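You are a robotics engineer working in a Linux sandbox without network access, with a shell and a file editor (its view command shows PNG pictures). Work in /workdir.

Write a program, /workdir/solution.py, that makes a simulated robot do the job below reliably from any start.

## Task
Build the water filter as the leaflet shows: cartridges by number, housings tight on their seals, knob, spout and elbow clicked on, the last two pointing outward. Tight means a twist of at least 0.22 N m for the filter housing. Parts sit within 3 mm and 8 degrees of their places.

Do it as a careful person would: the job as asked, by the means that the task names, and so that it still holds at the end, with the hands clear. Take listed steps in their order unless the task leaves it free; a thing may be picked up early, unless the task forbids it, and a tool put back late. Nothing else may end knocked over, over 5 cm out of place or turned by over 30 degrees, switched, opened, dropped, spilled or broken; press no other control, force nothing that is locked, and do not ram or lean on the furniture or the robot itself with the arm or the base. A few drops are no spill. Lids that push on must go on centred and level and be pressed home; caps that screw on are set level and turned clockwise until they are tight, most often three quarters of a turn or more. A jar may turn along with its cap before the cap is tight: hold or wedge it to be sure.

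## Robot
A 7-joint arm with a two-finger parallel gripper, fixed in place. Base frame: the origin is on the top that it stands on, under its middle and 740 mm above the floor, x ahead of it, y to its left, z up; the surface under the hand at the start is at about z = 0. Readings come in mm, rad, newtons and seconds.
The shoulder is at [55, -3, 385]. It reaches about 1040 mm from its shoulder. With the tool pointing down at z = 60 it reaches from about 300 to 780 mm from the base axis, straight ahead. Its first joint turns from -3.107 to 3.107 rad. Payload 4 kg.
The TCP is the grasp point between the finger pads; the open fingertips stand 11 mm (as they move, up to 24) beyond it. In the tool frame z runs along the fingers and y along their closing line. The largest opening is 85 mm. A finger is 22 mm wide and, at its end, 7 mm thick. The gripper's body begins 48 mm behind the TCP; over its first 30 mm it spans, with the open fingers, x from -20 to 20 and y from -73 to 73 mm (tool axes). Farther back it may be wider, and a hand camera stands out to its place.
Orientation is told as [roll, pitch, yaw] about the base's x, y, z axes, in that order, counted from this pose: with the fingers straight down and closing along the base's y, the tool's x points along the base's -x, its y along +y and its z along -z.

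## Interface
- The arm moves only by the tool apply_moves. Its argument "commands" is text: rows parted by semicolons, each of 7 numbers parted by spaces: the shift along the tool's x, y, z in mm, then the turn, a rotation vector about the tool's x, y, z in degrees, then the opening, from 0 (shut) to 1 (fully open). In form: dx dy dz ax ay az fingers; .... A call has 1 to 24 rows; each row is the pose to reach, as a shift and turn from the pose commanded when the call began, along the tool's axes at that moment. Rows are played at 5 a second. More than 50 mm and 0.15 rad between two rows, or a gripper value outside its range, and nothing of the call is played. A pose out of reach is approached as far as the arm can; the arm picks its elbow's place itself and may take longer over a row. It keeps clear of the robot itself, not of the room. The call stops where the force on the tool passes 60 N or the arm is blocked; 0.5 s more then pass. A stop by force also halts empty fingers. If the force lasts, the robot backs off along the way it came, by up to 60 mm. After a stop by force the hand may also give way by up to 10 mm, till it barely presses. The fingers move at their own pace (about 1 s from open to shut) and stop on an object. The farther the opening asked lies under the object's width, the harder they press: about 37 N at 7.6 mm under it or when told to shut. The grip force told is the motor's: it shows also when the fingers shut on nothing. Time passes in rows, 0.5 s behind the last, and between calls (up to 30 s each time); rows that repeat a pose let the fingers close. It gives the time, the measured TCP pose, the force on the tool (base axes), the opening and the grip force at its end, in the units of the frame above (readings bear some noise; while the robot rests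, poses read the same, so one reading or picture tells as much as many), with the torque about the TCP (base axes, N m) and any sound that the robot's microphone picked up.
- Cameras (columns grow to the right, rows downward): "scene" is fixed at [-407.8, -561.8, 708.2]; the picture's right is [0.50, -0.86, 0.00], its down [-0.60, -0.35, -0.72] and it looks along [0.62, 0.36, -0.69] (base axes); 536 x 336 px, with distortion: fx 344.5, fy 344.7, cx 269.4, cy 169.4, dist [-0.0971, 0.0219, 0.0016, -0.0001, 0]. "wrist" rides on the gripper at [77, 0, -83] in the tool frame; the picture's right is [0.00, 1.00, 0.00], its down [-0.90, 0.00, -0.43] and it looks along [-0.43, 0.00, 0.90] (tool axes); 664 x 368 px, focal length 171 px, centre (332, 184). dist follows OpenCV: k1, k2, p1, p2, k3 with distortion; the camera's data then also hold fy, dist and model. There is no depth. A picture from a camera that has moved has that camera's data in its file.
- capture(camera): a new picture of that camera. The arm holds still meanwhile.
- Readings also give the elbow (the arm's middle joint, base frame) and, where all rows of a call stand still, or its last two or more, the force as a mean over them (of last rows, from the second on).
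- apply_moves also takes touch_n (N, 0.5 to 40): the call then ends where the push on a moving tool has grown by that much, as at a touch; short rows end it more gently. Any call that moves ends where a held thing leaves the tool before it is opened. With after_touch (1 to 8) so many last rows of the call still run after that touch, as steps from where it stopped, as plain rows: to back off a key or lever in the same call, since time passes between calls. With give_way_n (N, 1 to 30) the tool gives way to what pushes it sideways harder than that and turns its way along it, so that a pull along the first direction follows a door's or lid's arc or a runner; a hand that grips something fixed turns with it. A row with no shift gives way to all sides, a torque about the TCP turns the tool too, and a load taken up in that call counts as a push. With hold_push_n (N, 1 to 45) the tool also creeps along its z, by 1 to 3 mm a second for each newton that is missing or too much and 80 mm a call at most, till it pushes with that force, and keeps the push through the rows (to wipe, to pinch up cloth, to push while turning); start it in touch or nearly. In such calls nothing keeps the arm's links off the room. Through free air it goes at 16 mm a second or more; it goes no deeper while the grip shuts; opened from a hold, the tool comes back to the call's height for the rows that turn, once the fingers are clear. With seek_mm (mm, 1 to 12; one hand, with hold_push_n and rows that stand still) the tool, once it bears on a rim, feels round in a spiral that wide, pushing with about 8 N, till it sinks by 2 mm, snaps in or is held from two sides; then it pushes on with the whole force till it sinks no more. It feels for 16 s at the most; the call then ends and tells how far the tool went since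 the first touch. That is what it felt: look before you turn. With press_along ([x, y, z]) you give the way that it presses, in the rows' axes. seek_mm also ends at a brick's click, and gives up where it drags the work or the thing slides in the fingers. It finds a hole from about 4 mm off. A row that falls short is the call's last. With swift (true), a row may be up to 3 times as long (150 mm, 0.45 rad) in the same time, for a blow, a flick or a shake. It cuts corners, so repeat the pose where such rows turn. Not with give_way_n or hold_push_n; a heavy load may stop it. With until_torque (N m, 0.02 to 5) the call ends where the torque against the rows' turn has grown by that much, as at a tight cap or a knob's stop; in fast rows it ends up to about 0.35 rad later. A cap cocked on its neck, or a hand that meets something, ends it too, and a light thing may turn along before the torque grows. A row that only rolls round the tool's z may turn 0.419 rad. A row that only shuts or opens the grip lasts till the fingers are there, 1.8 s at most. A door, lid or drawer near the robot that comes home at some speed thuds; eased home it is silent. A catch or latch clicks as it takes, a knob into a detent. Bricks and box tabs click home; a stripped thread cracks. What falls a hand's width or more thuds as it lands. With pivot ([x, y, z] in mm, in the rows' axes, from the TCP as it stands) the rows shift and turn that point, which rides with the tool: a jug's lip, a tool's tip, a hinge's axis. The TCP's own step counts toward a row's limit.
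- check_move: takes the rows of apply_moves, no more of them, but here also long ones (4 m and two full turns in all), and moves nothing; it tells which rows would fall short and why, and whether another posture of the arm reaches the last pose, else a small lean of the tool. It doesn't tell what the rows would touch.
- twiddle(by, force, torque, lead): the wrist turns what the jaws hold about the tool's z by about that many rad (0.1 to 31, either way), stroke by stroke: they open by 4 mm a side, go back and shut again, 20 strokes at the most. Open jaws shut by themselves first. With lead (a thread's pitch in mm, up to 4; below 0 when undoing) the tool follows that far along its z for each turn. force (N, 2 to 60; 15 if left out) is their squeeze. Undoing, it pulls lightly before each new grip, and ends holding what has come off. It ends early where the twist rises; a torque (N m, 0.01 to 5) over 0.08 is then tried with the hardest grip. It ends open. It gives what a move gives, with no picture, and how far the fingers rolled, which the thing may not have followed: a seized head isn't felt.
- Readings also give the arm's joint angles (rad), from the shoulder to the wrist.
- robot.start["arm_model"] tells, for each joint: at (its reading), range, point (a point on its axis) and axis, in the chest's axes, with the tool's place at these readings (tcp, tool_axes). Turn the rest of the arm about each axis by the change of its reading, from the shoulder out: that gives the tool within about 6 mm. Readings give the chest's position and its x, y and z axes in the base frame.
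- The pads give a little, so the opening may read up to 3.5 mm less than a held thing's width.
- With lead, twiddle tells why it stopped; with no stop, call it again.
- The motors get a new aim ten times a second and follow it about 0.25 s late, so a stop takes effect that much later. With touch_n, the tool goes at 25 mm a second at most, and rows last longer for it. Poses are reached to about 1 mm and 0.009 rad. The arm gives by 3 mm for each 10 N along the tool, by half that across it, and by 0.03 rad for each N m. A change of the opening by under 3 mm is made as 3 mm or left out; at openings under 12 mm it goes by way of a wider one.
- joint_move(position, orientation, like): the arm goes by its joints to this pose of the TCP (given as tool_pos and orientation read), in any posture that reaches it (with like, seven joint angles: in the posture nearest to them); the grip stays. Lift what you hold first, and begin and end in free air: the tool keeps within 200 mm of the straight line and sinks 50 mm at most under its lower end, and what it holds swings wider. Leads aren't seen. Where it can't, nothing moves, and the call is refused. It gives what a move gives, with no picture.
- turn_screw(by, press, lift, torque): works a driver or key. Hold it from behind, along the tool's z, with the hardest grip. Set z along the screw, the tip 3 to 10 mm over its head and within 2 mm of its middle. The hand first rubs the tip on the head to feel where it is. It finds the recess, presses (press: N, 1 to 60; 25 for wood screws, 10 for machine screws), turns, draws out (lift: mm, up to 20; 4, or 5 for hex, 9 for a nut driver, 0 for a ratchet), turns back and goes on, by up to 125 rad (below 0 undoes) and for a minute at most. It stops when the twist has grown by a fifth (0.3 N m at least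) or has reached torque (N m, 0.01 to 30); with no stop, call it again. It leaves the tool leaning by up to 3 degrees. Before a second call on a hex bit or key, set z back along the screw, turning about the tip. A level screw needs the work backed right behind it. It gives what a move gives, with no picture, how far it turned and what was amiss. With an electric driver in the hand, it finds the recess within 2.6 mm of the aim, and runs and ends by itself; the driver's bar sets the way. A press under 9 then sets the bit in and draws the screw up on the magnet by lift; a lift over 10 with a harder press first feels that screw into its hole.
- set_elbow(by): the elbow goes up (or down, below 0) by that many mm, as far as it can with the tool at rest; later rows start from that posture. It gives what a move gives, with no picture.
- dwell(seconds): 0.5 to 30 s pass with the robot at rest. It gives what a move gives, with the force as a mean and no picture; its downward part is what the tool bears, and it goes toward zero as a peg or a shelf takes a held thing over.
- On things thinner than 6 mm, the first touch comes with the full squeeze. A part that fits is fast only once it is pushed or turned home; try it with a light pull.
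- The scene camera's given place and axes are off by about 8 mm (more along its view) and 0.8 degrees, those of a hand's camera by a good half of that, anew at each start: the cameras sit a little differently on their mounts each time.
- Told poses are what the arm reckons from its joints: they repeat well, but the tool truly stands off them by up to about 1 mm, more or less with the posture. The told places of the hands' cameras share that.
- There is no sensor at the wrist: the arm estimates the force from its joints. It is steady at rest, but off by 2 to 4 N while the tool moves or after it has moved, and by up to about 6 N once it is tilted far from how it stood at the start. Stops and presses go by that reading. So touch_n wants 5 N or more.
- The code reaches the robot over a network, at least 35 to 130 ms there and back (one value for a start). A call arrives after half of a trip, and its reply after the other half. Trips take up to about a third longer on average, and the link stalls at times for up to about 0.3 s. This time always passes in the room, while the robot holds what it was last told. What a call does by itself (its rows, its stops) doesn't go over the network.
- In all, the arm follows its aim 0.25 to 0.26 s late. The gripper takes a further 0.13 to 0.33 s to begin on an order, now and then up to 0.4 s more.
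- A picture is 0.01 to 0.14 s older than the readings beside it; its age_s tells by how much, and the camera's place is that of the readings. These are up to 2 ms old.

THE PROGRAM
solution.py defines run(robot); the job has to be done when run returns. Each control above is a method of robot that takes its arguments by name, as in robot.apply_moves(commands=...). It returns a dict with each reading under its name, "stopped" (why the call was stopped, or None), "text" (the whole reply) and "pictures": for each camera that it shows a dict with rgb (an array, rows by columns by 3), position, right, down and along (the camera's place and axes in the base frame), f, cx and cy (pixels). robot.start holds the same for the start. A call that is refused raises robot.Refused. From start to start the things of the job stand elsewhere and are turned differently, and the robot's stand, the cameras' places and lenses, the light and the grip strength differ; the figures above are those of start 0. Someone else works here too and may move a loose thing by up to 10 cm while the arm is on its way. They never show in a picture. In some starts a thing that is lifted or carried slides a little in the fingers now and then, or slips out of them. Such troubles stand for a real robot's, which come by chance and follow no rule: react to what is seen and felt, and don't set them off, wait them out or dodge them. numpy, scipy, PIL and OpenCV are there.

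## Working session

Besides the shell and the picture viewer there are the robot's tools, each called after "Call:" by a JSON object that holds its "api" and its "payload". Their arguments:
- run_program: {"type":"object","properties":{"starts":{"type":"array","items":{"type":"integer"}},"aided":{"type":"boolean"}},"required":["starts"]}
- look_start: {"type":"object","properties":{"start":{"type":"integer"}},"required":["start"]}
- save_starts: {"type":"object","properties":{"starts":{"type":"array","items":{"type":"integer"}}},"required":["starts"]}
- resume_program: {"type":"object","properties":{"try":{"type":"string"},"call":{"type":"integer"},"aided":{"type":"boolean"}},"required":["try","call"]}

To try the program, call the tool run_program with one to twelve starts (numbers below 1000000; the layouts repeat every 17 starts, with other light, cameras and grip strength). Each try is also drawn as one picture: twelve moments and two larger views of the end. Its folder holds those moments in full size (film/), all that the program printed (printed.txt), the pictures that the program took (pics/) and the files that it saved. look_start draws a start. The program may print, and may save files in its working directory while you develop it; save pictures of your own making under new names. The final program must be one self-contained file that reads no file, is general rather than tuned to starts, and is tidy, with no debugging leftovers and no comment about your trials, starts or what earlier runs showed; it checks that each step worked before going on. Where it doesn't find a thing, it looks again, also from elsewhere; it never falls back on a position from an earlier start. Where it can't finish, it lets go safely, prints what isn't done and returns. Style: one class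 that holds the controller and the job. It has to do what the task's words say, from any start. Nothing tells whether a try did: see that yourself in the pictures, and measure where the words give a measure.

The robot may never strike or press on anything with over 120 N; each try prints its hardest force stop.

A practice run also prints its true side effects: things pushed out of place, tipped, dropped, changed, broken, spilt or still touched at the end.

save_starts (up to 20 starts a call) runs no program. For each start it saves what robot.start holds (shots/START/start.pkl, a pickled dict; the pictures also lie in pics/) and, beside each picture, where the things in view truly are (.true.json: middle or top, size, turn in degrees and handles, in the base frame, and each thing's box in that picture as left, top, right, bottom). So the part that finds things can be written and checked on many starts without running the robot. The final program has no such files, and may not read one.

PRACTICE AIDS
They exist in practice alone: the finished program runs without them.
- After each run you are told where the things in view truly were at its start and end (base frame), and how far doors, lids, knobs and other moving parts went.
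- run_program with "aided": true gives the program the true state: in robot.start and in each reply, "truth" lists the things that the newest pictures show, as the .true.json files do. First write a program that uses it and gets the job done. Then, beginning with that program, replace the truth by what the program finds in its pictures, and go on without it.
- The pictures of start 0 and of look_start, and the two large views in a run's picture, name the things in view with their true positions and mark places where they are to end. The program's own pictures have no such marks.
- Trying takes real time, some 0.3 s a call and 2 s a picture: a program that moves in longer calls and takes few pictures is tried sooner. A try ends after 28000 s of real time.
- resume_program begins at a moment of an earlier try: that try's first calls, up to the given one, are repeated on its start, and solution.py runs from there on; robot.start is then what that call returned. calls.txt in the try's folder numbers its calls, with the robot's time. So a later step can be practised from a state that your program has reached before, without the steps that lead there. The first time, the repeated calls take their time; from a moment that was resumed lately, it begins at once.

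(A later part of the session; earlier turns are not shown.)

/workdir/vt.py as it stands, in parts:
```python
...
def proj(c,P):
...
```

View /workdir/v/a.png

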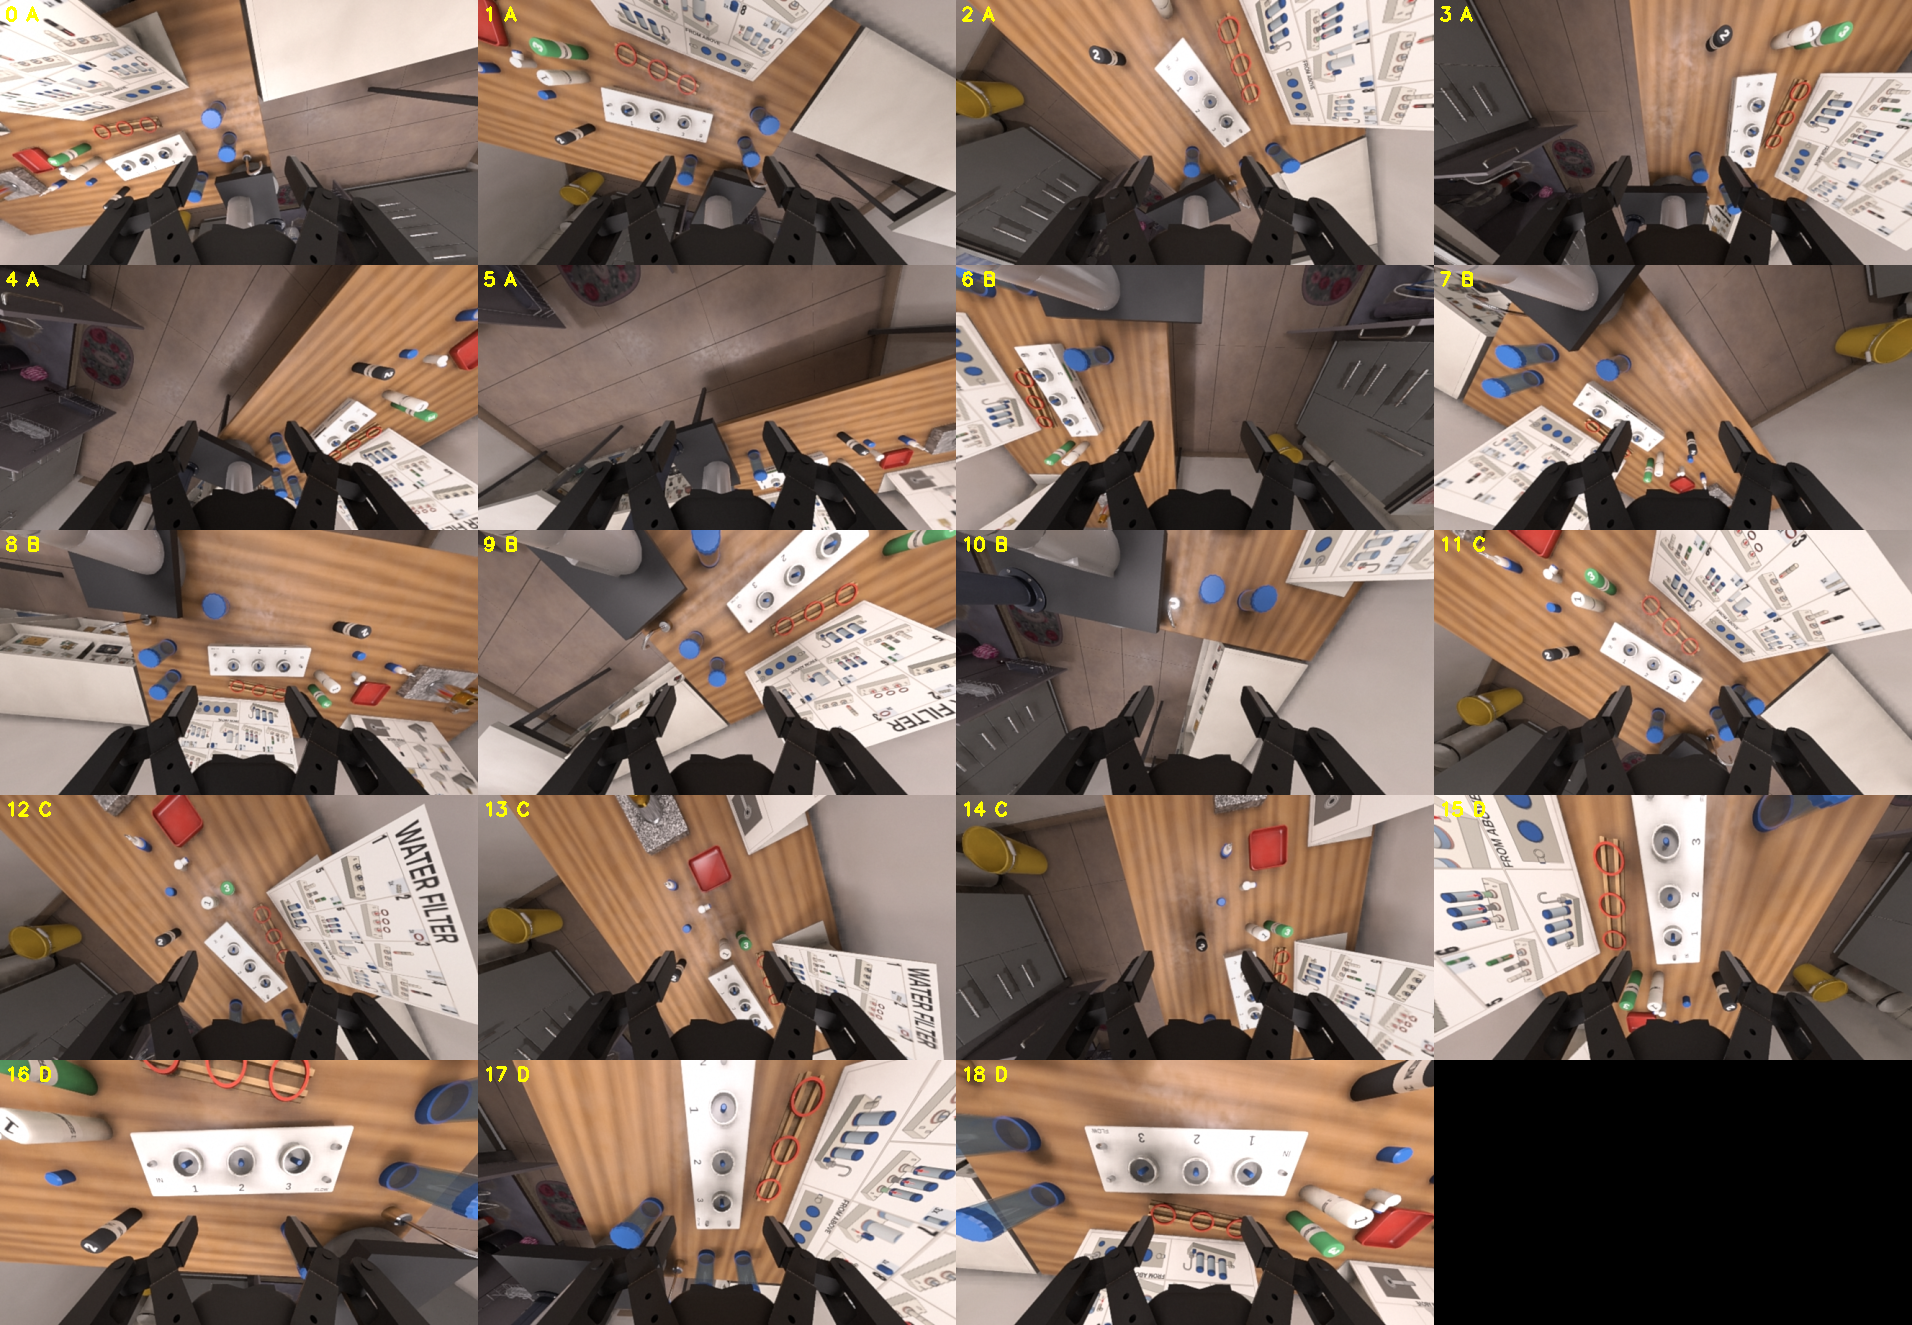

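Call:
{"api": "run_program", "payload": {"starts": [18,3,4,5,6,7,8,9,10,11,12,13], "aided": true}}

```text
start 18: the program ran to its end; ended at 58 s after 43 calls; force stops 0; side effects: none; picture: runs/013_start18/film.png
truly, at the start (base frame, mm): water filter base middle [436.0, -77.0, 34.0], turned -49.0 degrees; housing seal middle [473.0, 58.0, 19.0], turned -46.0 degrees; sediment cartridge middle [328.0, 183.0, 50.0], turned -75.0 degrees; housing seal middle [535.0, -7.0, 19.0], turned -46.0 degrees; carbon cartridge middle [238.0, 28.0, 50.0], turned 37.0 degrees; housing seal middle [598.0, -72.0, 19.0], turned -46.0 degrees; mineral cartridge middle [402.0, 153.0, 50.0], turned 132.0 degrees; filter housing middle [441.0, -307.0, 58.0], turned -142.0 degrees; filter housing middle [653.0, -259.0, 58.0], turned -44.0 degrees; filter housing middle [742.0, -153.0, 58.0], turned -17.0 degrees; gooseneck spout middle [529.0, -436.0, 65.0], turned -152.0 degrees; inlet elbow middle [154.0, 224.0, 18.0], turned 155.0 degrees; flow knob middle [371.0, 231.0, 13.0], turned -34.0 degrees; seal rest middle [535.0, -7.0, 8.0], turned -46.0 degrees
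truly, at the end (base frame, mm): water filter base middle [436.0, -77.0, 34.0], turned -49.0 degrees; housing seal middle [473.0, 58.0, 19.0], turned -46.0 degrees; sediment cartridge middle [328.0, 183.0, 50.0], turned -75.0 degrees; housing seal middle [535.0, -7.0, 19.0], turned -46.0 degrees; carbon cartridge middle [238.0, 28.0, 50.0], turned 37.0 degrees; housing seal middle [598.0, -72.0, 19.0], turned -46.0 degrees; mineral cartridge middle [402.0, 153.0, 50.0], turned 132.0 degrees; filter housing middle [441.0, -307.0, 58.0], turned -142.0 degrees; filter housing middle [653.0, -259.0, 58.0], turned -44.0 degrees; filter housing middle [742.0, -153.0, 58.0], turned -17.0 degrees; gooseneck spout middle [529.0, -436.0, 65.0], turned -152.0 degrees; inlet elbow middle [154.0, 224.0, 18.0], turned 155.0 degrees; seal rest middle [535.0, -7.0, 8.0], turned -46.0 degrees; leaflet middle [667.0, 147.0, 133.0], turned -45.0 degrees

start 3: the program ran to its end; ended at 60 s after 45 calls; force stops 0; side effects: none; picture: runs/013_start3/film.png
truly, at the start (base frame, mm): water filter base middle [495.0, -75.0, 34.0], turned -47.0 degrees; housing seal middle [490.0, 79.0, 19.0], turned -44.0 degrees; sediment cartridge middle [363.0, 173.0, 50.0], turned 138.0 degrees; housing seal middle [555.0, 17.0, 19.0], turned -44.0 degrees; carbon cartridge middle [237.0, -69.0, 50.0], turned 146.0 degrees; housing seal middle [620.0, -45.0, 19.0], turned -44.0 degrees; mineral cartridge middle [353.0, 252.0, 50.0], turned 160.0 degrees; filter housing middle [509.0, -351.0, 58.0], turned 58.0 degrees; filter housing middle [691.0, -280.0, 58.0], turned -84.0 degrees; filter housing middle [753.0, -210.0, 58.0], turned -135.0 degrees; gooseneck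 spout middle [597.0, -457.0, 65.0], turned 74.0 degrees; inlet elbow middle [246.0, 45.0, 18.0], turned -53.0 degrees; flow knob middle [270.0, 178.0, 13.0], turned -46.0 degrees; seal rest middle [555.0, 17.0, 8.0], turned -44.0 degrees; leaflet middle [682.0, 110.0, 133.0], turned -49.0 degrees
truly, at the end (base frame, mm): water filter base middle [495.0, -75.0, 34.0], turned -47.0 degrees; housing seal middle [490.0, 79.0, 19.0], turned -44.0 degrees; sediment cartridge middle [363.0, 173.0, 50.0], turned 138.0 degrees; housing seal middle [555.0, 17.0, 19.0], turned -44.0 degrees; carbon cartridge middle [237.0, -69.0, 50.0], turned 146.0 degrees; housing seal middle [620.0, -45.0, 19.0], turned -44.0 degrees; mineral cartridge middle [353.0, 252.0, 50.0], turned 160.0 degrees; filter housing middle [509.0, -351.0, 58.0], turned 58.0 degrees; filter housing middle [691.0, -280.0, 58.0], turned -84.0 degrees; filter housing middle [753.0, -210.0, 58.0], turned -135.0 degrees; gooseneck spout middle [597.0, -457.0, 65.0], turned 74.0 degrees; inlet elbow middle [246.0, 45.0, 18.0], turned -53.0 degrees; flow knob middle [270.0, 178.0, 13.0], turned -46.0 degrees; seal rest middle [555.0, 17.0, 8.0], turned -44.0 degrees; leaflet middle [682.0, 110.0, 133.0], turned -49.0 degrees

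start 4: the program ran to its end; ended at 63 s after 42 calls; force stops 0; side effects: none; picture: runs/013_start4/film.png
truly, at the start (base frame, mm): water filter base middle [413.0, -97.0, 34.0], turned -39.0 degrees; housing seal middle [464.0, 77.0, 19.0], turned -51.0 degrees; sediment cartridge middle [370.0, 115.0, 50.0], turned 109.0 degrees; housing seal middle [520.0, 7.0, 19.0], turned -51.0 degrees; carbon cartridge middle [243.0, 50.0, 50.0], turned 76.0 degrees; housing seal middle [576.0, -64.0, 19.0], turned -51.0 degrees; mineral cartridge middle [297.0, 226.0, 50.0], turned 97.0 degrees; filter housing middle [583.0, -263.0, 58.0], turned -31.0 degrees; filter housing middle [667.0, -202.0, 58.0], turned -45.0 degrees; filter housing middle [754.0, -79.0, 58.0], turned 163.0 degrees; gooseneck spout middle [489.0, -393.0, 65.0], turned 39.0 degrees; inlet elbow middle [232.0, 134.0, 18.0], turned 32.0 degrees; flow knob middle [213.0, 269.0, 13.0], turned 36.0 degrees; leaflet middle [610.0, 214.0, 133.0], turned -44.0 degrees; seal rest middle [520.0, 7.0, 8.0], turned -51.0 degrees
truly, at the end (base frame, mm): water filter base middle [413.0, -97.0, 34.0], turned -39.0 degrees; housing seal middle [464.0, 77.0, 19.0], turned -51.0 degrees; housing seal middle [520.0, 7.0, 19.0], turned -51.0 degrees; carbon cartridge middle [243.0, 50.0, 50.0], turned 76.0 degrees; housing seal middle [576.0, -64.0, 19.0], turned -51.0 degrees; mineral cartridge middle [297.0, 226.0, 50.0], turned 97.0 degrees; filter housing middle [583.0, -263.0, 58.0], turned -31.0 degrees; filter housing middle [667.0, -202.0, 58.0], turned -45.0 degrees; filter housing middle [754.0, -79.0, 58.0], turned 163.0 degrees; gooseneck spout middle [489.0,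 -393.0, 65.0], turned 39.0 degrees; inlet elbow middle [232.0, 134.0, 18.0], turned 32.0 degrees; flow knob middle [213.0, 269.0, 13.0], turned 36.0 degrees; seal rest middle [520.0, 7.0, 8.0], turned -51.0 degrees; leaflet middle [610.0, 214.0, 133.0], turned -44.0 degrees

start 5: the program ran to its end; ended at 63 s after 45 calls; force stops 0; side effects: none; picture: runs/013_start5/film.png
truly, at the start (base frame, mm): water filter base middle [65.0, -316.0, 34.0], turned -143.0 degrees; housing seal middle [196.0, -370.0, 19.0], turned -124.0 degrees; sediment cartridge middle [276.0, -336.0, 50.0], turned 71.0 degrees; housing seal middle [146.0, -444.0, 19.0], turned -124.0 degrees; carbon cartridge middle [183.0, -112.0, 50.0], turned -1.0 degrees; housing seal middle [95.0, -519.0, 19.0], turned -124.0 degrees; mineral cartridge middle [301.0, -222.0, 50.0], turned -54.0 degrees; filter housing middle [-264.0, -373.0, 58.0], turned -133.0 degrees; filter housing middle [-103.0, -513.0, 58.0], turned -62.0 degrees; filter housing middle [62.0, -651.0, 58.0], turned 164.0 degrees; gooseneck spout middle [-308.0, -471.0, 65.0], turned 111.0 degrees; inlet elbow middle [274.0, -128.0, 18.0], turned -44.0 degrees; flow knob middle [430.0, -259.0, 13.0], turned -19.0 degrees; seal rest middle [146.0, -444.0, 8.0], turned -124.0 degrees; leaflet middle [314.0, -520.0, 133.0], turned -135.0 degrees
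truly, at the end (base frame, mm): water filter base middle [65.0, -316.0, 34.0], turned -143.0 degrees; housing seal middle [196.0, -370.0, 19.0], turned -124.0 degrees; sediment cartridge middle [276.0, -336.0, 50.0], turned 71.0 degrees; housing seal middle [146.0, -444.0, 19.0], turned -124.0 degrees; carbon cartridge middle [183.0, -112.0, 50.0], turned -1.0 degrees; housing seal middle [95.0, -519.0, 19.0], turned -124.0 degrees; mineral cartridge middle [301.0, -222.0, 50.0], turned -54.0 degrees; filter housing middle [-264.0, -373.0, 58.0], turned -133.0 degrees; filter housing middle [-103.0, -513.0, 58.0], turned -62.0 degrees; filter housing middle [62.0, -651.0, 58.0], turned 164.0 degrees; gooseneck spout middle [-308.0, -471.0, 65.0], turned 111.0 degrees; seal rest middle [146.0, -444.0, 8.0], turned -124.0 degrees; leaflet middle [314.0, -520.0, 133.0], turned -135.0 degrees

start 6: the program ran to its end; ended at 56 s after 41 calls; force stops 0; side effects: none; picture: runs/013_start6/film.png
truly, at the start (base frame, mm): water filter base middle [296.0, -129.0, 34.0], turned -92.0 degrees; housing seal middle [414.0, -86.0, 19.0], turned -94.0 degrees; sediment cartridge middle [310.0, 80.0, 50.0], turned -171.0 degrees; housing seal middle [408.0, -176.0, 19.0], turned -94.0 degrees; carbon cartridge middle [178.0, 94.0, 50.0], turned 159.0 degrees; housing seal middle [402.0, -266.0, 19.0], turned -94.0 degrees; mineral cartridge middle [499.0, 102.0, 50.0], turned 132.0 degrees; filter housing middle [120.0, -301.0, 58.0], turned 57.0 degrees; filter housing middle [251.0, -371.0, 58.0], turned -88.0 degrees; filter housing middle [396.0, -498.0, 58.0], turned 29.0 degrees; gooseneck spout middle [154.0, -386.0, 65.0], turned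 -170.0 degrees; inlet elbow middle [255.0, 200.0, 18.0], turned 102.0 degrees; flow knob middle [342.0, 144.0, 13.0], turned 160.0 degrees; leaflet middle [568.0, -158.0, 133.0], turned -87.0 degrees; seal rest middle [408.0, -176.0, 8.0], turned -94.0 degrees
truly, at the end (base frame, mm): water filter base middle [296.0, -129.0, 34.0], turned -92.0 degrees; housing seal middle [414.0, -86.0, 19.0], turned -94.0 degrees; sediment cartridge middle [310.0, 80.0, 50.0], turned -171.0 degrees; housing seal middle [408.0, -176.0, 19.0], turned -94.0 degrees; carbon cartridge middle [178.0, 94.0, 50.0], turned 159.0 degrees; housing seal middle [402.0, -266.0, 19.0], turned -94.0 degrees; mineral cartridge middle [499.0, 102.0, 50.0], turned 132.0 degrees; filter housing middle [120.0, -301.0, 58.0], turned 57.0 degrees; filter housing middle [251.0, -371.0, 58.0], turned -88.0 degrees; filter housing middle [396.0, -498.0, 58.0], turned 29.0 degrees; gooseneck spout middle [154.0, -386.0, 65.0], turned -170.0 degrees; inlet elbow middle [255.0, 200.0, 18.0], turned 102.0 degrees; seal rest middle [408.0, -176.0, 8.0], turned -94.0 degrees; leaflet middle [568.0, -158.0, 133.0], turned -87.0 degrees

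start 7: the program ran to its end; ended at 62 s after 43 calls; force stops 0; side effects: none; picture: runs/013_start7/film.png
truly, at the start (base frame, mm): water filter base middle [268.0, 264.0, 34.0], turned -103.0 degrees; housing seal middle [405.0, 304.0, 19.0], turned -90.0 degrees; sediment cartridge middle [275.0, 523.0, 50.0], turned -3.0 degrees; housing seal middle [405.0, 214.0, 19.0], turned -90.0 degrees; carbon cartridge middle [112.0, 491.0, 50.0], turned -161.0 degrees; housing seal middle [406.0, 124.0, 19.0], turned -90.0 degrees; mineral cartridge middle [396.0, 519.0, 50.0], turned 42.0 degrees; filter housing middle [189.0, 24.0, 58.0], turned 34.0 degrees; filter housing middle [303.0, -70.0, 58.0], turned 179.0 degrees; filter housing middle [389.0, -79.0, 58.0], turned 23.0 degrees; gooseneck spout middle [160.0, -111.0, 65.0], turned 102.0 degrees; inlet elbow middle [88.0, 565.0, 18.0], turned 82.0 degrees; flow knob middle [499.0, 575.0, 13.0], turned -41.0 degrees; seal rest middle [405.0, 214.0, 8.0], turned -90.0 degrees; new cartridge middle [220.0, 765.0, 41.0], turned -180.0 degrees
truly, at the end (base frame, mm): water filter base middle [268.0, 264.0, 34.0], turned -103.0 degrees; housing seal middle [405.0, 304.0, 19.0], turned -90.0 degrees; sediment cartridge middle [275.0, 523.0, 50.0], turned -3.0 degrees; housing seal middle [405.0, 214.0, 19.0], turned -90.0 degrees; carbon cartridge middle [112.0, 491.0, 50.0], turned -161.0 degrees; housing seal middle [406.0, 124.0, 19.0], turned -90.0 degrees; mineral cartridge middle [396.0, 519.0, 50.0], turned 42.0 degrees; filter housing middle [189.0, 24.0, 58.0], turned 34.0 degrees; filter housing middle [303.0, -70.0, 58.0], turned 179.0 degrees; filter housing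 middle [389.0, -79.0, 58.0], turned 23.0 degrees; inlet elbow middle [88.0, 565.0, 18.0], turned 82.0 degrees; flow knob middle [499.0, 575.0, 13.0], turned -41.0 degrees; seal rest middle [405.0, 214.0, 8.0], turned -90.0 degrees; leaflet middle [586.0, 250.0, 133.0], turned -90.0 degrees

start 8: the program ran to its end; ended at 60 s after 45 calls; force stops 0; side effects: none; picture: runs/013_start8/film.png
truly, at the start (base frame, mm): water filter base middle [258.0, -225.0, 34.0], turned -85.0 degrees; housing seal middle [405.0, -186.0, 19.0], turned -93.0 degrees; sediment cartridge middle [292.0, 12.0, 50.0], turned -72.0 degrees; housing seal middle [401.0, -276.0, 19.0], turned -93.0 degrees; carbon cartridge middle [229.0, 71.0, 50.0], turned -159.0 degrees; housing seal middle [397.0, -366.0, 19.0], turned -93.0 degrees; mineral cartridge middle [443.0, -52.0, 50.0], turned -172.0 degrees; filter housing middle [140.0, -470.0, 58.0], turned -57.0 degrees; filter housing middle [343.0, -459.0, 58.0], turned -52.0 degrees; filter housing middle [417.0, -545.0, 58.0], turned -180.0 degrees; gooseneck spout middle [222.0, -563.0, 65.0], turned -136.0 degrees; inlet elbow middle [147.0, 37.0, 18.0], turned -62.0 degrees; flow knob middle [366.0, 109.0, 13.0], turned 77.0 degrees; seal rest middle [401.0, -276.0, 8.0], turned -93.0 degrees; leaflet middle [576.0, -217.0, 133.0], turned -90.0 degrees
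truly, at the end (base frame, mm): water filter base middle [258.0, -225.0, 34.0], turned -85.0 degrees; housing seal middle [405.0, -186.0, 19.0], turned -93.0 degrees; sediment cartridge middle [292.0, 12.0, 50.0], turned -72.0 degrees; housing seal middle [401.0, -276.0, 19.0], turned -93.0 degrees; housing seal middle [397.0, -366.0, 19.0], turned -93.0 degrees; filter housing middle [140.0, -470.0, 58.0], turned -57.0 degrees; filter housing middle [343.0, -459.0, 58.0], turned -52.0 degrees; filter housing middle [417.0, -545.0, 58.0], turned -180.0 degrees; gooseneck spout middle [222.0, -563.0, 65.0], turned -136.0 degrees; flow knob middle [366.0, 109.0, 13.0], turned 77.0 degrees; seal rest middle [401.0, -276.0, 8.0], turned -93.0 degrees; leaflet middle [576.0, -217.0, 133.0], turned -90.0 degrees

start 9: the program ran to its end; ended at 56 s after 44 calls; force stops 0; side effects: none; picture: runs/013_start9/film.png
truly, at the start (base frame, mm): water filter base middle [389.0, 65.0, 34.0], turned -126.0 degrees; housing seal middle [607.0, 40.0, 19.0], turned -134.0 degrees; sediment cartridge middle [704.0, 121.0, 50.0], turned -148.0 degrees; housing seal middle [545.0, -25.0, 19.0], turned -134.0 degrees; carbon cartridge middle [572.0, 249.0, 50.0], turned 33.0 degrees; housing seal middle [483.0, -90.0, 19.0], turned -134.0 degrees; mineral cartridge middle [766.0, 201.0, 50.0], turned 72.0 degrees; filter housing middle [204.0, -100.0, 58.0], turned -151.0 degrees; filter housing middle [281.0, -153.0, 58.0], turned -137.0 degrees; filter housing middle [311.0, -294.0, 58.0], turned -7.0 degrees; gooseneck spout middle [186.0, -212.0, 65.0], turned -112.0 degrees; inlet elbow middle [487.0, 313.0, 18.0], turned -111.0 degrees;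 flow knob middle [606.0, 177.0, 13.0], turned 83.0 degrees; leaflet middle [639.0, -155.0, 133.0], turned -133.0 degrees
truly, at the end (base frame, mm): water filter base middle [389.0, 65.0, 34.0], turned -126.0 degrees; housing seal middle [607.0, 40.0, 19.0], turned -134.0 degrees; sediment cartridge middle [704.0, 121.0, 50.0], turned -148.0 degrees; housing seal middle [545.0, -25.0, 19.0], turned -134.0 degrees; carbon cartridge middle [572.0, 249.0, 50.0], turned 33.0 degrees; housing seal middle [483.0, -90.0, 19.0], turned -134.0 degrees; mineral cartridge middle [766.0, 201.0, 50.0], turned 72.0 degrees; filter housing middle [204.0, -100.0, 58.0], turned -151.0 degrees; filter housing middle [281.0, -153.0, 58.0], turned -137.0 degrees; filter housing middle [311.0, -294.0, 58.0], turned -7.0 degrees; gooseneck spout middle [186.0, -212.0, 65.0], turned -112.0 degrees; inlet elbow middle [487.0, 313.0, 18.0], turned -111.0 degrees; flow knob middle [606.0, 177.0, 13.0], turned 83.0 degrees; seal rest middle [545.0, -25.0, 8.0], turned -134.0 degrees; leaflet middle [639.0, -155.0, 133.0], turned -133.0 degrees

start 10: the program ran to its end; ended at 61 s after 39 calls; force stops 0; side effects: none; picture: runs/013_start10/film.png
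truly, at the start (base frame, mm): water filter base middle [403.0, 78.0, 34.0], turned -145.0 degrees; housing seal middle [590.0, 14.0, 19.0], turned -135.0 degrees; sediment cartridge middle [633.0, 159.0, 50.0], turned -87.0 degrees; housing seal middle [526.0, -49.0, 19.0], turned -135.0 degrees; carbon cartridge middle [432.0, 289.0, 50.0], turned -162.0 degrees; housing seal middle [462.0, -113.0, 19.0], turned -135.0 degrees; mineral cartridge middle [619.0, 236.0, 50.0], turned 163.0 degrees; filter housing middle [215.0, -82.0, 58.0], turned -136.0 degrees; filter housing middle [386.0, -172.0, 58.0], turned -47.0 degrees; filter housing middle [311.0, -262.0, 58.0], turned -72.0 degrees; gooseneck spout middle [146.0, -175.0, 65.0], turned 93.0 degrees; inlet elbow middle [518.0, 270.0, 18.0], turned -140.0 degrees; flow knob middle [702.0, 263.0, 13.0], turned 12.0 degrees; seal rest middle [526.0, -49.0, 8.0], turned -135.0 degrees; leaflet middle [647.0, -163.0, 133.0], turned -131.0 degrees; new cartridge middle [767.0, 456.0, 41.0], turned 135.0 degrees
truly, at the end (base frame, mm): water filter base middle [403.0, 78.0, 34.0], turned -145.0 degrees; housing seal middle [590.0, 14.0, 19.0], turned -135.0 degrees; sediment cartridge middle [633.0, 159.0, 50.0], turned -87.0 degrees; housing seal middle [526.0, -49.0, 19.0], turned -135.0 degrees; carbon cartridge middle [432.0, 289.0, 50.0], turned -162.0 degrees; housing seal middle [462.0, -113.0, 19.0], turned -135.0 degrees; mineral cartridge middle [619.0, 236.0, 50.0], turned 163.0 degrees; filter housing middle [215.0, -82.0, 58.0], turned -136.0 degrees; filter housing middle [386.0, -172.0, 58.0], turned -47.0 degrees; filter housing middle [311.0, -262.0, 58.0], turned -72.0 degrees; gooseneck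 spout middle [146.0, -175.0, 65.0], turned 93.0 degrees; inlet elbow middle [518.0, 270.0, 18.0], turned -140.0 degrees; flow knob middle [702.0, 263.0, 13.0], turned 12.0 degrees; seal rest middle [526.0, -49.0, 8.0], turned -135.0 degrees; leaflet middle [647.0, -163.0, 133.0], turned -131.0 degrees

start 11: the program ran to its end; ended at 62 s after 45 calls; force stops 0; side effects: none; picture: runs/013_start11/film.png
truly, at the start (base frame, mm): water filter base middle [128.0, -239.0, 34.0], turned -141.0 degrees; housing seal middle [300.0, -285.0, 19.0], turned -134.0 degrees; sediment cartridge middle [300.0, -111.0, 50.0], turned -136.0 degrees; housing seal middle [238.0, -350.0, 19.0], turned -134.0 degrees; carbon cartridge middle [246.0, -9.0, 50.0], turned -134.0 degrees; housing seal middle [175.0, -414.0, 19.0], turned -134.0 degrees; mineral cartridge middle [391.0, -144.0, 50.0], turned -89.0 degrees; filter housing middle [-94.0, -434.0, 58.0], turned -139.0 degrees; filter housing middle [-42.0, -500.0, 58.0], turned -109.0 degrees; filter housing middle [154.0, -629.0, 58.0], turned 71.0 degrees; gooseneck spout middle [-166.0, -304.0, 65.0], turned 67.0 degrees; inlet elbow middle [329.0, -6.0, 18.0], turned -177.0 degrees; flow knob middle [370.0, -59.0, 13.0], turned 153.0 degrees; leaflet middle [362.0, -442.0, 133.0], turned -138.0 degrees; seal rest middle [238.0, -350.0, 8.0], turned -134.0 degrees
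truly, at the end (base frame, mm): water filter base middle [128.0, -239.0, 34.0], turned -141.0 degrees; housing seal middle [300.0, -285.0, 19.0], turned -134.0 degrees; sediment cartridge middle [300.0, -111.0, 50.0], turned -136.0 degrees; housing seal middle [238.0, -350.0, 19.0], turned -134.0 degrees; carbon cartridge middle [246.0, -9.0, 50.0], turned -134.0 degrees; housing seal middle [175.0, -414.0, 19.0], turned -134.0 degrees; mineral cartridge middle [391.0, -144.0, 50.0], turned -89.0 degrees; filter housing middle [-94.0, -434.0, 58.0], turned -139.0 degrees; filter housing middle [-42.0, -500.0, 58.0], turned -109.0 degrees; filter housing middle [154.0, -629.0, 58.0], turned 71.0 degrees; gooseneck spout middle [-166.0, -304.0, 65.0], turned 67.0 degrees; inlet elbow middle [329.0, -6.0, 18.0], turned -177.0 degrees; flow knob middle [370.0, -59.0, 13.0], turned 153.0 degrees; seal rest middle [238.0, -350.0, 8.0], turned -134.0 degrees; leaflet middle [362.0, -442.0, 133.0], turned -138.0 degrees

start 12: the program ran to its end; ended at 69 s after 47 calls; force stops 0; side effects: none; picture: runs/013_start12/film.png
truly, at the start (base frame, mm): water filter base middle [237.0, 357.0, 34.0], turned -85.0 degrees; housing seal middle [398.0, 349.0, 19.0], turned -86.0 degrees; sediment cartridge middle [280.0, 586.0, 50.0], turned -75.0 degrees; housing seal middle [405.0, 259.0, 19.0], turned -86.0 degrees; carbon cartridge middle [185.0, 603.0, 50.0], turned -75.0 degrees; housing seal middle [412.0, 170.0, 19.0], turned -86.0 degrees; mineral cartridge middle [399.0, 562.0, 50.0], turned 71.0 degrees; filter housing middle [190.0, 112.0, 58.0], turned -70.0 degrees; filter housing middle [312.0, 100.0, 58.0], turned -148.0 degrees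; filter housing middle [416.0, 20.0, 58.0], turned -87.0 degrees; gooseneck spout middle [241.0, -29.0, 65.0], turned -45.0 degrees; inlet elbow middle [287.0, 729.0, 18.0], turned -38.0 degrees; flow knob middle [267.0, 666.0, 13.0], turned -145.0 degrees; leaflet middle [562.0, 337.0, 133.0], turned -88.0 degrees; seal rest middle [405.0, 259.0, 8.0], turned -86.0 degrees
truly, at the end (base frame, mm): water filter base middle [237.0, 357.0, 34.0], turned -85.0 degrees; housing seal middle [398.0, 349.0, 19.0], turned -86.0 degrees; sediment cartridge middle [280.0, 586.0, 50.0], turned -75.0 degrees; housing seal middle [405.0, 259.0, 19.0], turned -86.0 degrees; carbon cartridge middle [185.0, 603.0, 50.0], turned -75.0 degrees; housing seal middle [412.0, 170.0, 19.0], turned -86.0 degrees; mineral cartridge middle [399.0, 562.0, 50.0], turned 71.0 degrees; filter housing middle [190.0, 112.0, 58.0], turned -70.0 degrees; filter housing middle [312.0, 100.0, 58.0], turned -148.0 degrees; filter housing middle [416.0, 20.0, 58.0], turned -87.0 degrees; gooseneck spout middle [241.0, -29.0, 65.0], turned -45.0 degrees; inlet elbow middle [287.0, 729.0, 18.0], turned -38.0 degrees; flow knob middle [267.0, 666.0, 13.0], turned -145.0 degrees; seal rest middle [405.0, 259.0, 8.0], turned -86.0 degrees; leaflet middle [562.0, 337.0, 133.0], turned -88.0 degrees

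start 13: the program ran to its end; ended at 54 s after 38 calls; force stops 0; side effects: none; picture: runs/013_start13/film.png
truly, at the start (base frame, mm): water filter base middle [420.0, -78.0, 34.0], turned -33.0 degrees; housing seal middle [456.0, 113.0, 19.0], turned -52.0 degrees; sediment cartridge middle [295.0, 144.0, 50.0], turned -154.0 degrees; housing seal middle [511.0, 42.0, 19.0], turned -52.0 degrees; carbon cartridge middle [233.0, 169.0, 50.0], turned -17.0 degrees; housing seal middle [566.0, -30.0, 19.0], turned -52.0 degrees; mineral cartridge middle [400.0, 256.0, 50.0], turned -52.0 degrees; filter housing middle [572.0, -274.0, 58.0], turned -37.0 degrees; filter housing middle [672.0, -170.0, 58.0], turned 49.0 degrees; filter housing middle [815.0, -218.0, 58.0], turned 55.0 degrees; gooseneck spout middle [699.0, -266.0, 65.0], turned 102.0 degrees; inlet elbow middle [145.0, 117.0, 18.0], turned 166.0 degrees; flow knob middle [336.0, 270.0, 13.0], turned 139.0 degrees; seal rest middle [511.0, 42.0, 8.0], turned -52.0 degrees; leaflet middle [658.0, 120.0, 133.0], turned -45.0 degrees
truly, at the end (base frame, mm): water filter base middle [420.0, -78.0, 34.0], turned -33.0 degrees; housing seal middle [456.0, 113.0, 19.0], turned -52.0 degrees; sediment cartridge middle [295.0, 144.0, 50.0], turned -154.0 degrees; housing seal middle [511.0, 42.0, 19.0], turned -52.0 degrees; carbon cartridge middle [233.0, 169.0, 50.0], turned -17.0 degrees; housing seal middle [566.0, -30.0, 19.0], turned -52.0 degrees; filter housing middle [572.0, -274.0, 58.0], turned -37.0 degrees; filter housing middle [672.0, -170.0, 58.0], turned 49.0 degrees; filter housing middle [815.0, -218.0, 58.0], turned 55.0 degrees; gooseneck spout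 middle [699.0, -266.0, 65.0], turned 102.0 degrees; inlet elbow middle [145.0, 117.0, 18.0], turned 166.0 degrees; flow knob middle [336.0, 270.0, 13.0], turned 139.0 degrees; seal rest middle [511.0, 42.0, 8.0], turned -52.0 degrees; leaflet middle [658.0, 120.0, 133.0], turned -45.0 degrees
```

Call:
{"api": "run_program", "payload": {"starts": [14,15,16], "aided": true}}

```text
start 14: the program ran to its end; ended at 62 s after 44 calls; force stops 0; side effects: none; picture: runs/014_start14/film.png
truly, at the start (base frame, mm): water filter base middle [329.0, -285.0, 34.0], turned -180.0 degrees; housing seal middle [394.0, -402.0, 19.0], turned -178.0 degrees; sediment cartridge middle [579.0, -236.0, 50.0], turned 141.0 degrees; housing seal middle [304.0, -405.0, 19.0], turned -178.0 degrees; carbon cartridge middle [425.0, -151.0, 50.0], turned 46.0 degrees; housing seal middle [214.0, -409.0, 19.0], turned -178.0 degrees; mineral cartridge middle [570.0, -393.0, 50.0], turned 8.0 degrees; filter housing middle [190.0, -144.0, 58.0], turned 157.0 degrees; filter housing middle [66.0, -182.0, 58.0], turned -142.0 degrees; filter housing middle [79.0, -422.0, 58.0], turned -46.0 degrees; gooseneck spout middle [-36.0, -165.0, 65.0], turned -151.0 degrees; inlet elbow middle [586.0, -326.0, 18.0], turned 87.0 degrees; flow knob middle [726.0, -198.0, 13.0], turned 21.0 degrees
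truly, at the end (base frame, mm): water filter base middle [329.0, -285.0, 34.0], turned -180.0 degrees; housing seal middle [394.0, -402.0, 19.0], turned -178.0 degrees; sediment cartridge middle [579.0, -236.0, 50.0], turned 141.0 degrees; housing seal middle [304.0, -405.0, 19.0], turned -178.0 degrees; carbon cartridge middle [425.0, -151.0, 50.0], turned 46.0 degrees; housing seal middle [214.0, -409.0, 19.0], turned -178.0 degrees; mineral cartridge middle [570.0, -393.0, 50.0], turned 8.0 degrees; filter housing middle [190.0, -144.0, 58.0], turned 157.0 degrees; filter housing middle [66.0, -182.0, 58.0], turned -142.0 degrees; filter housing middle [79.0, -422.0, 58.0], turned -46.0 degrees; gooseneck spout middle [-36.0, -165.0, 65.0], turned -151.0 degrees; inlet elbow middle [586.0, -326.0, 18.0], turned 87.0 degrees; flow knob middle [726.0, -198.0, 13.0], turned 21.0 degrees; seal rest middle [304.0, -405.0, 8.0], turned -178.0 degrees; leaflet middle [388.0, -576.0, 133.0], turned -178.0 degrees

start 15: the program ran to its end; ended at 66 s after 43 calls; force stops 0; side effects: none; picture: runs/014_start15/film.png
truly, at the start (base frame, mm): water filter base middle [417.0, 31.0, 34.0], turned -136.0 degrees; housing seal middle [584.0, 48.0, 19.0], turned -130.0 degrees; sediment cartridge middle [538.0, 266.0, 50.0], turned 143.0 degrees; housing seal middle [527.0, -21.0, 19.0], turned -130.0 degrees; carbon cartridge middle [490.0, 307.0, 50.0], turned -46.0 degrees; housing seal middle [469.0, -90.0, 19.0], turned -130.0 degrees; mineral cartridge middle [761.0, 120.0, 50.0], turned -95.0 degrees; filter housing middle [198.0, -94.0, 58.0], turned -77.0 degrees; filter housing middle [253.0, -184.0, 58.0], turned -144.0 degrees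; filter housing middle [338.0, -223.0, 58.0], turned -34.0 degrees; gooseneck spout middle [127.0, -185.0, 65.0], turned -172.0 degrees; inlet elbow middle [681.0, 409.0, 18.0], turned -130.0 degrees; flow knob middle [690.0, 228.0, 13.0], turned 76.0 degrees
truly, at the end (base frame, mm): water filter base middle [417.0, 31.0, 34.0], turned -136.0 degrees; housing seal middle [584.0, 48.0, 19.0], turned -130.0 degrees; sediment cartridge middle [538.0, 266.0, 50.0], turned 143.0 degrees; housing seal middle [527.0, -21.0, 19.0], turned -130.0 degrees; carbon cartridge middle [490.0, 307.0, 50.0], turned -46.0 degrees; housing seal middle [469.0, -90.0, 19.0], turned -130.0 degrees; mineral cartridge middle [761.0, 120.0, 50.0], turned -95.0 degrees; filter housing middle [198.0, -94.0, 58.0], turned -77.0 degrees; filter housing middle [253.0, -184.0, 58.0], turned -144.0 degrees; filter housing middle [338.0, -223.0, 58.0], turned -34.0 degrees; gooseneck spout middle [127.0, -185.0, 65.0], turned -172.0 degrees; inlet elbow middle [681.0, 409.0, 18.0], turned -130.0 degrees; flow knob middle [690.0, 228.0, 13.0], turned 76.0 degrees; seal rest middle [527.0, -21.0, 8.0], turned -130.0 degrees; leaflet middle [631.0, -178.0, 133.0], turned -137.0 degrees

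start 16: the program ran to its end; ended at 63 s after 45 calls; force stops 0; side effects: none; picture: runs/014_start16/film.png
truly, at the start (base frame, mm): water filter base middle [165.0, -219.0, 34.0], turned -133.0 degrees; housing seal middle [309.0, -251.0, 19.0], turned -132.0 degrees; sediment cartridge middle [285.0, -3.0, 50.0], turned -143.0 degrees; housing seal middle [248.0, -317.0, 19.0], turned -132.0 degrees; carbon cartridge middle [363.0, -31.0, 50.0], turned 28.0 degrees; housing seal middle [188.0, -384.0, 19.0], turned -132.0 degrees; mineral cartridge middle [386.0, -176.0, 50.0], turned -48.0 degrees; filter housing middle [-1.0, -188.0, 58.0], turned 180.0 degrees; filter housing middle [-73.0, -325.0, 58.0], turned -130.0 degrees; filter housing middle [69.0, -562.0, 58.0], turned -135.0 degrees; gooseneck spout middle [-189.0, -337.0, 65.0], turned 144.0 degrees; inlet elbow middle [401.0, 50.0, 18.0], turned -83.0 degrees; flow knob middle [514.0, -78.0, 13.0], turned -16.0 degrees; leaflet middle [394.0, -402.0, 133.0], turned -132.0 degrees; seal rest middle [248.0, -317.0, 8.0], turned -132.0 degrees
truly, at the end (base frame, mm): water filter base middle [165.0, -219.0, 34.0], turned -133.0 degrees; housing seal middle [309.0, -251.0, 19.0], turned -132.0 degrees; sediment cartridge middle [285.0, -3.0, 50.0], turned -143.0 degrees; housing seal middle [248.0, -317.0, 19.0], turned -132.0 degrees; carbon cartridge middle [363.0, -31.0, 50.0], turned 28.0 degrees; housing seal middle [188.0, -384.0, 19.0], turned -132.0 degrees; mineral cartridge middle [386.0, -176.0, 50.0], turned -48.0 degrees; filter housing middle [-1.0, -188.0, 58.0], turned 180.0 degrees; filter housing middle [-73.0, -325.0, 58.0], turned -130.0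 degrees; filter housing middle [69.0, -562.0, 58.0], turned -135.0 degrees; gooseneck spout middle [-189.0, -337.0, 65.0], turned 144.0 degrees; inlet elbow middle [401.0, 50.0, 18.0], turned -83.0 degrees; seal rest middle [248.0, -317.0, 8.0], turned -132.0 degrees; leaflet middle [394.0, -402.0, 133.0], turned -132.0 degrees
```

```bash
cd /workdir; grep -l "reach\|stopped" runs/01[234]*/o.txt; ls runs | tail -17 | tr '\n' ' '
```

```text
012_start0 012_start2 013_start10 013_start11 013_start12 013_start13 013_start18 013_start3 013_start4 013_start5 013_start6 013_start7 013_start8 013_start9 014_start14 014_start15 014_start16 
```

```bash
cd /workdir && mkdir -p data && for d in runs/01[234]*; do cp $d/survey.pkl data/s${d##*start}.pkl; done; cat > c1.py <<'E'
from vt import *
import glob
np.set_printoptions(precision=2,suppress=True,linewidth=200)
S={}
a=np.arange(12)*np.pi/6; ring=np.stack([np.cos(a),np.sin(a),0*a],1)
allim=[]
for f in sorted(glob.glob('data/s*.pkl')):
    V,T=pickle.load(open(f,'rb')); D={}
    allim+= [c['rgb'].max(2) for _,c in V[::2]]
    for t in T:
        n=t['name']; c=np.array(t['centre']); y=np.radians(t['yaw']); u=np.array([np.cos(y),np.sin(y),0]); v=np.array([-u[1],u[0],0]); c[2]=t['foot_top_z'][1]
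        if n=='filter housing': P={n:c+ring*18}
        elif 'cartridge' in n and 'new' not in n: P={n:c+ring*13}
        elif n=='flow knob': P={n:c+ring*7}
        elif n=='inlet elbow': P={n:c+u*8.5+ring*6}
        elif n=='housing seal': P={n:c+ring*25}
        elif n=='gooseneck spout': P={n:c-u*19.5+ring*10-[0,0,100]}
        elif n=='water filter base': P={n:c-[0,0,26]+v*42+np.linspace(-120,120,12)[:,None]*u,'wood':c-[0,0,68]-v*100+np.linspace(-120,120,42)[:,None]*u}
        else: continue
        for n,p in P.items():
            for _,cam in V:
                uv=proj(cam,p); ok=(uv[:,0]>0)&(uv[:,0]<663)&(uv[:,1]>0)&(uv[:,1]<210)&(np.linalg.norm((p-cam['position'])[:,:2],axis=1)<200)
                D.setdefault(n,[]).extend(cam['rgb'][uv[ok,1].astype(int),uv[ok,0].astype(int)])
    w=np.median(D['wood'],0); b=np.median(D['water filter base'],0)
    print(f,'wood',w,np.log(w[:2]/w[1:]),'base',b,np.log(b[:2]/b[1:]))
    for n,x in D.items():
        l=np.log(np.array(x,float)+4)-np.log(w+4)+np.log([140,96,62]); S.setdefault(n,[]).extend(np.c_[l[:,0]-l[:,1],l[:,1]-l[:,2],np.exp(l[:,1])])
for n,x in S.items():
    q=np.percentile(x,[3,15,50,85,97],axis=0).T; print('%-20s'%n,*q)
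m=np.percentile(np.array(allim),90,axis=0).astype(np.uint8); cv2.imwrite('v/a.png',cv2.resize(m,None,fx=2,fy=2))
E
python c1.py
```

```text
data/s0.pkl wood [114.   83.5  60. ] [0.31 0.33] base [190.  178.  163.5] [0.07 0.08]
data/s10.pkl wood [166.  128.5  90. ] [0.26 0.36] base [215. 207. 190.] [0.04 0.09]
data/s11.pkl wood [144.  110.5  83.5] [0.26 0.28] base [219.  212.  202.5] [0.03 0.05]
data/s12.pkl wood [184. 151. 118.] [0.2  0.25] base [237.  237.5 233. ] [-0.    0.02]
data/s13.pkl wood [178. 140. 101.] [0.24 0.33] base [240. 235. 218.] [0.02 0.08]
data/s14.pkl wood [154. 116.  84.] [0.28 0.32] base [227.  214.  193.5] [0.06 0.1 ]
data/s15.pkl wood [205. 157. 118.] [0.27 0.29] base [254. 253. 244.] [0.   0.04]
data/s16.pkl wood [120.   98.   74.5] [0.2  0.27] base [183.5 188.5 181.5] [-0.03  0.04]
data/s18.pkl wood [186. 142. 101.] [0.27 0.34] base [246. 238. 223.] [0.03 0.07]
data/s2.pkl wood [177. 133. 103.] [0.29 0.26] base [249. 237. 234.] [0.05 0.01]
data/s3.pkl wood [169. 139. 110.] [0.2  0.23] base [222.5 228.  228. ] [-0.02  0.  ]
data/s4.pkl wood [185.5 139.  104. ] [0.29 0.29] base [232.  219.  211.5] [0.06 0.03]
data/s5.pkl wood [146. 113.  81.] [0.26 0.33] base [187.5 183.5 169. ] [0.02 0.08]
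data/s6.pkl wood [175. 130.  92.] [0.3  0.35] base [239. 223. 197.] [0.07 0.12]
data/s7.pkl wood [143. 109.  77.] [0.27 0.35] base [189.5 182.  168. ] [0.04 0.08]
data/s8.pkl wood [150. 105.  72.] [0.36 0.38] base [202.  181.5 162. ] [0.11 0.11]
data/s9.pkl wood [211. 163. 119.] [0.26 0.31] base [255. 254. 251.] [0.   0.01]
water filter base    [0.1  0.13 0.15 0.17 0.18] [0.13 0.17 0.2  0.22 0.24] [113.88 135.39 159.74 185.34 209.55]
wood                 [0.33 0.35 0.38 0.4  0.43] [0.35 0.39 0.43 0.47 0.51] [ 66.11  83.26  96.   107.32 117.39]
housing seal         [0.37 0.47 0.72 0.95 1.16] [0.31 0.35 0.42 0.54 0.79] [ 24.64  43.16  64.4   82.32 102.44]
sediment cartridge   [0.1  0.13 0.16 0.2  0.33] [0.14 0.18 0.21 0.26 0.38] [ 74.98 124.01 163.8  187.43 211.75]
carbon cartridge     [0.1  0.14 0.17 0.3  0.37] [0.13 0.15 0.19 0.31 0.43] [ 28.24  40.5   52.17  98.7  193.33]
mineral cartridge    [-0.48 -0.41 -0.33 -0.02  0.21] [0.28 0.47 0.56 0.61 0.67] [ 72.8   93.4  115.2  137.57 172.67]
filter housing       [-0.41 -0.34 -0.19 -0.07 -0.01] [-0.34 -0.31 -0.23 -0.14 -0.09] [ 62.55  71.83  93.16 114.82 130.59]
gooseneck spout      [0.11 0.12 0.16 0.23 0.37] [0.11 0.15 0.18 0.24 0.39] [ 52.05  73.54 107.33 170.3  220.04]
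inlet elbow          [0.11 0.12 0.15 0.18 0.21] [0.13 0.16 0.2  0.22 0.26] [112.94 148.89 167.25 193.88 230.02]
flow knob            [-0.36 -0.29 -0.15  0.01  0.22] [-0.32 -0.28 -0.22 -0.11  0.07] [ 54.86  68.33  91.3  109.36 130.21]
```

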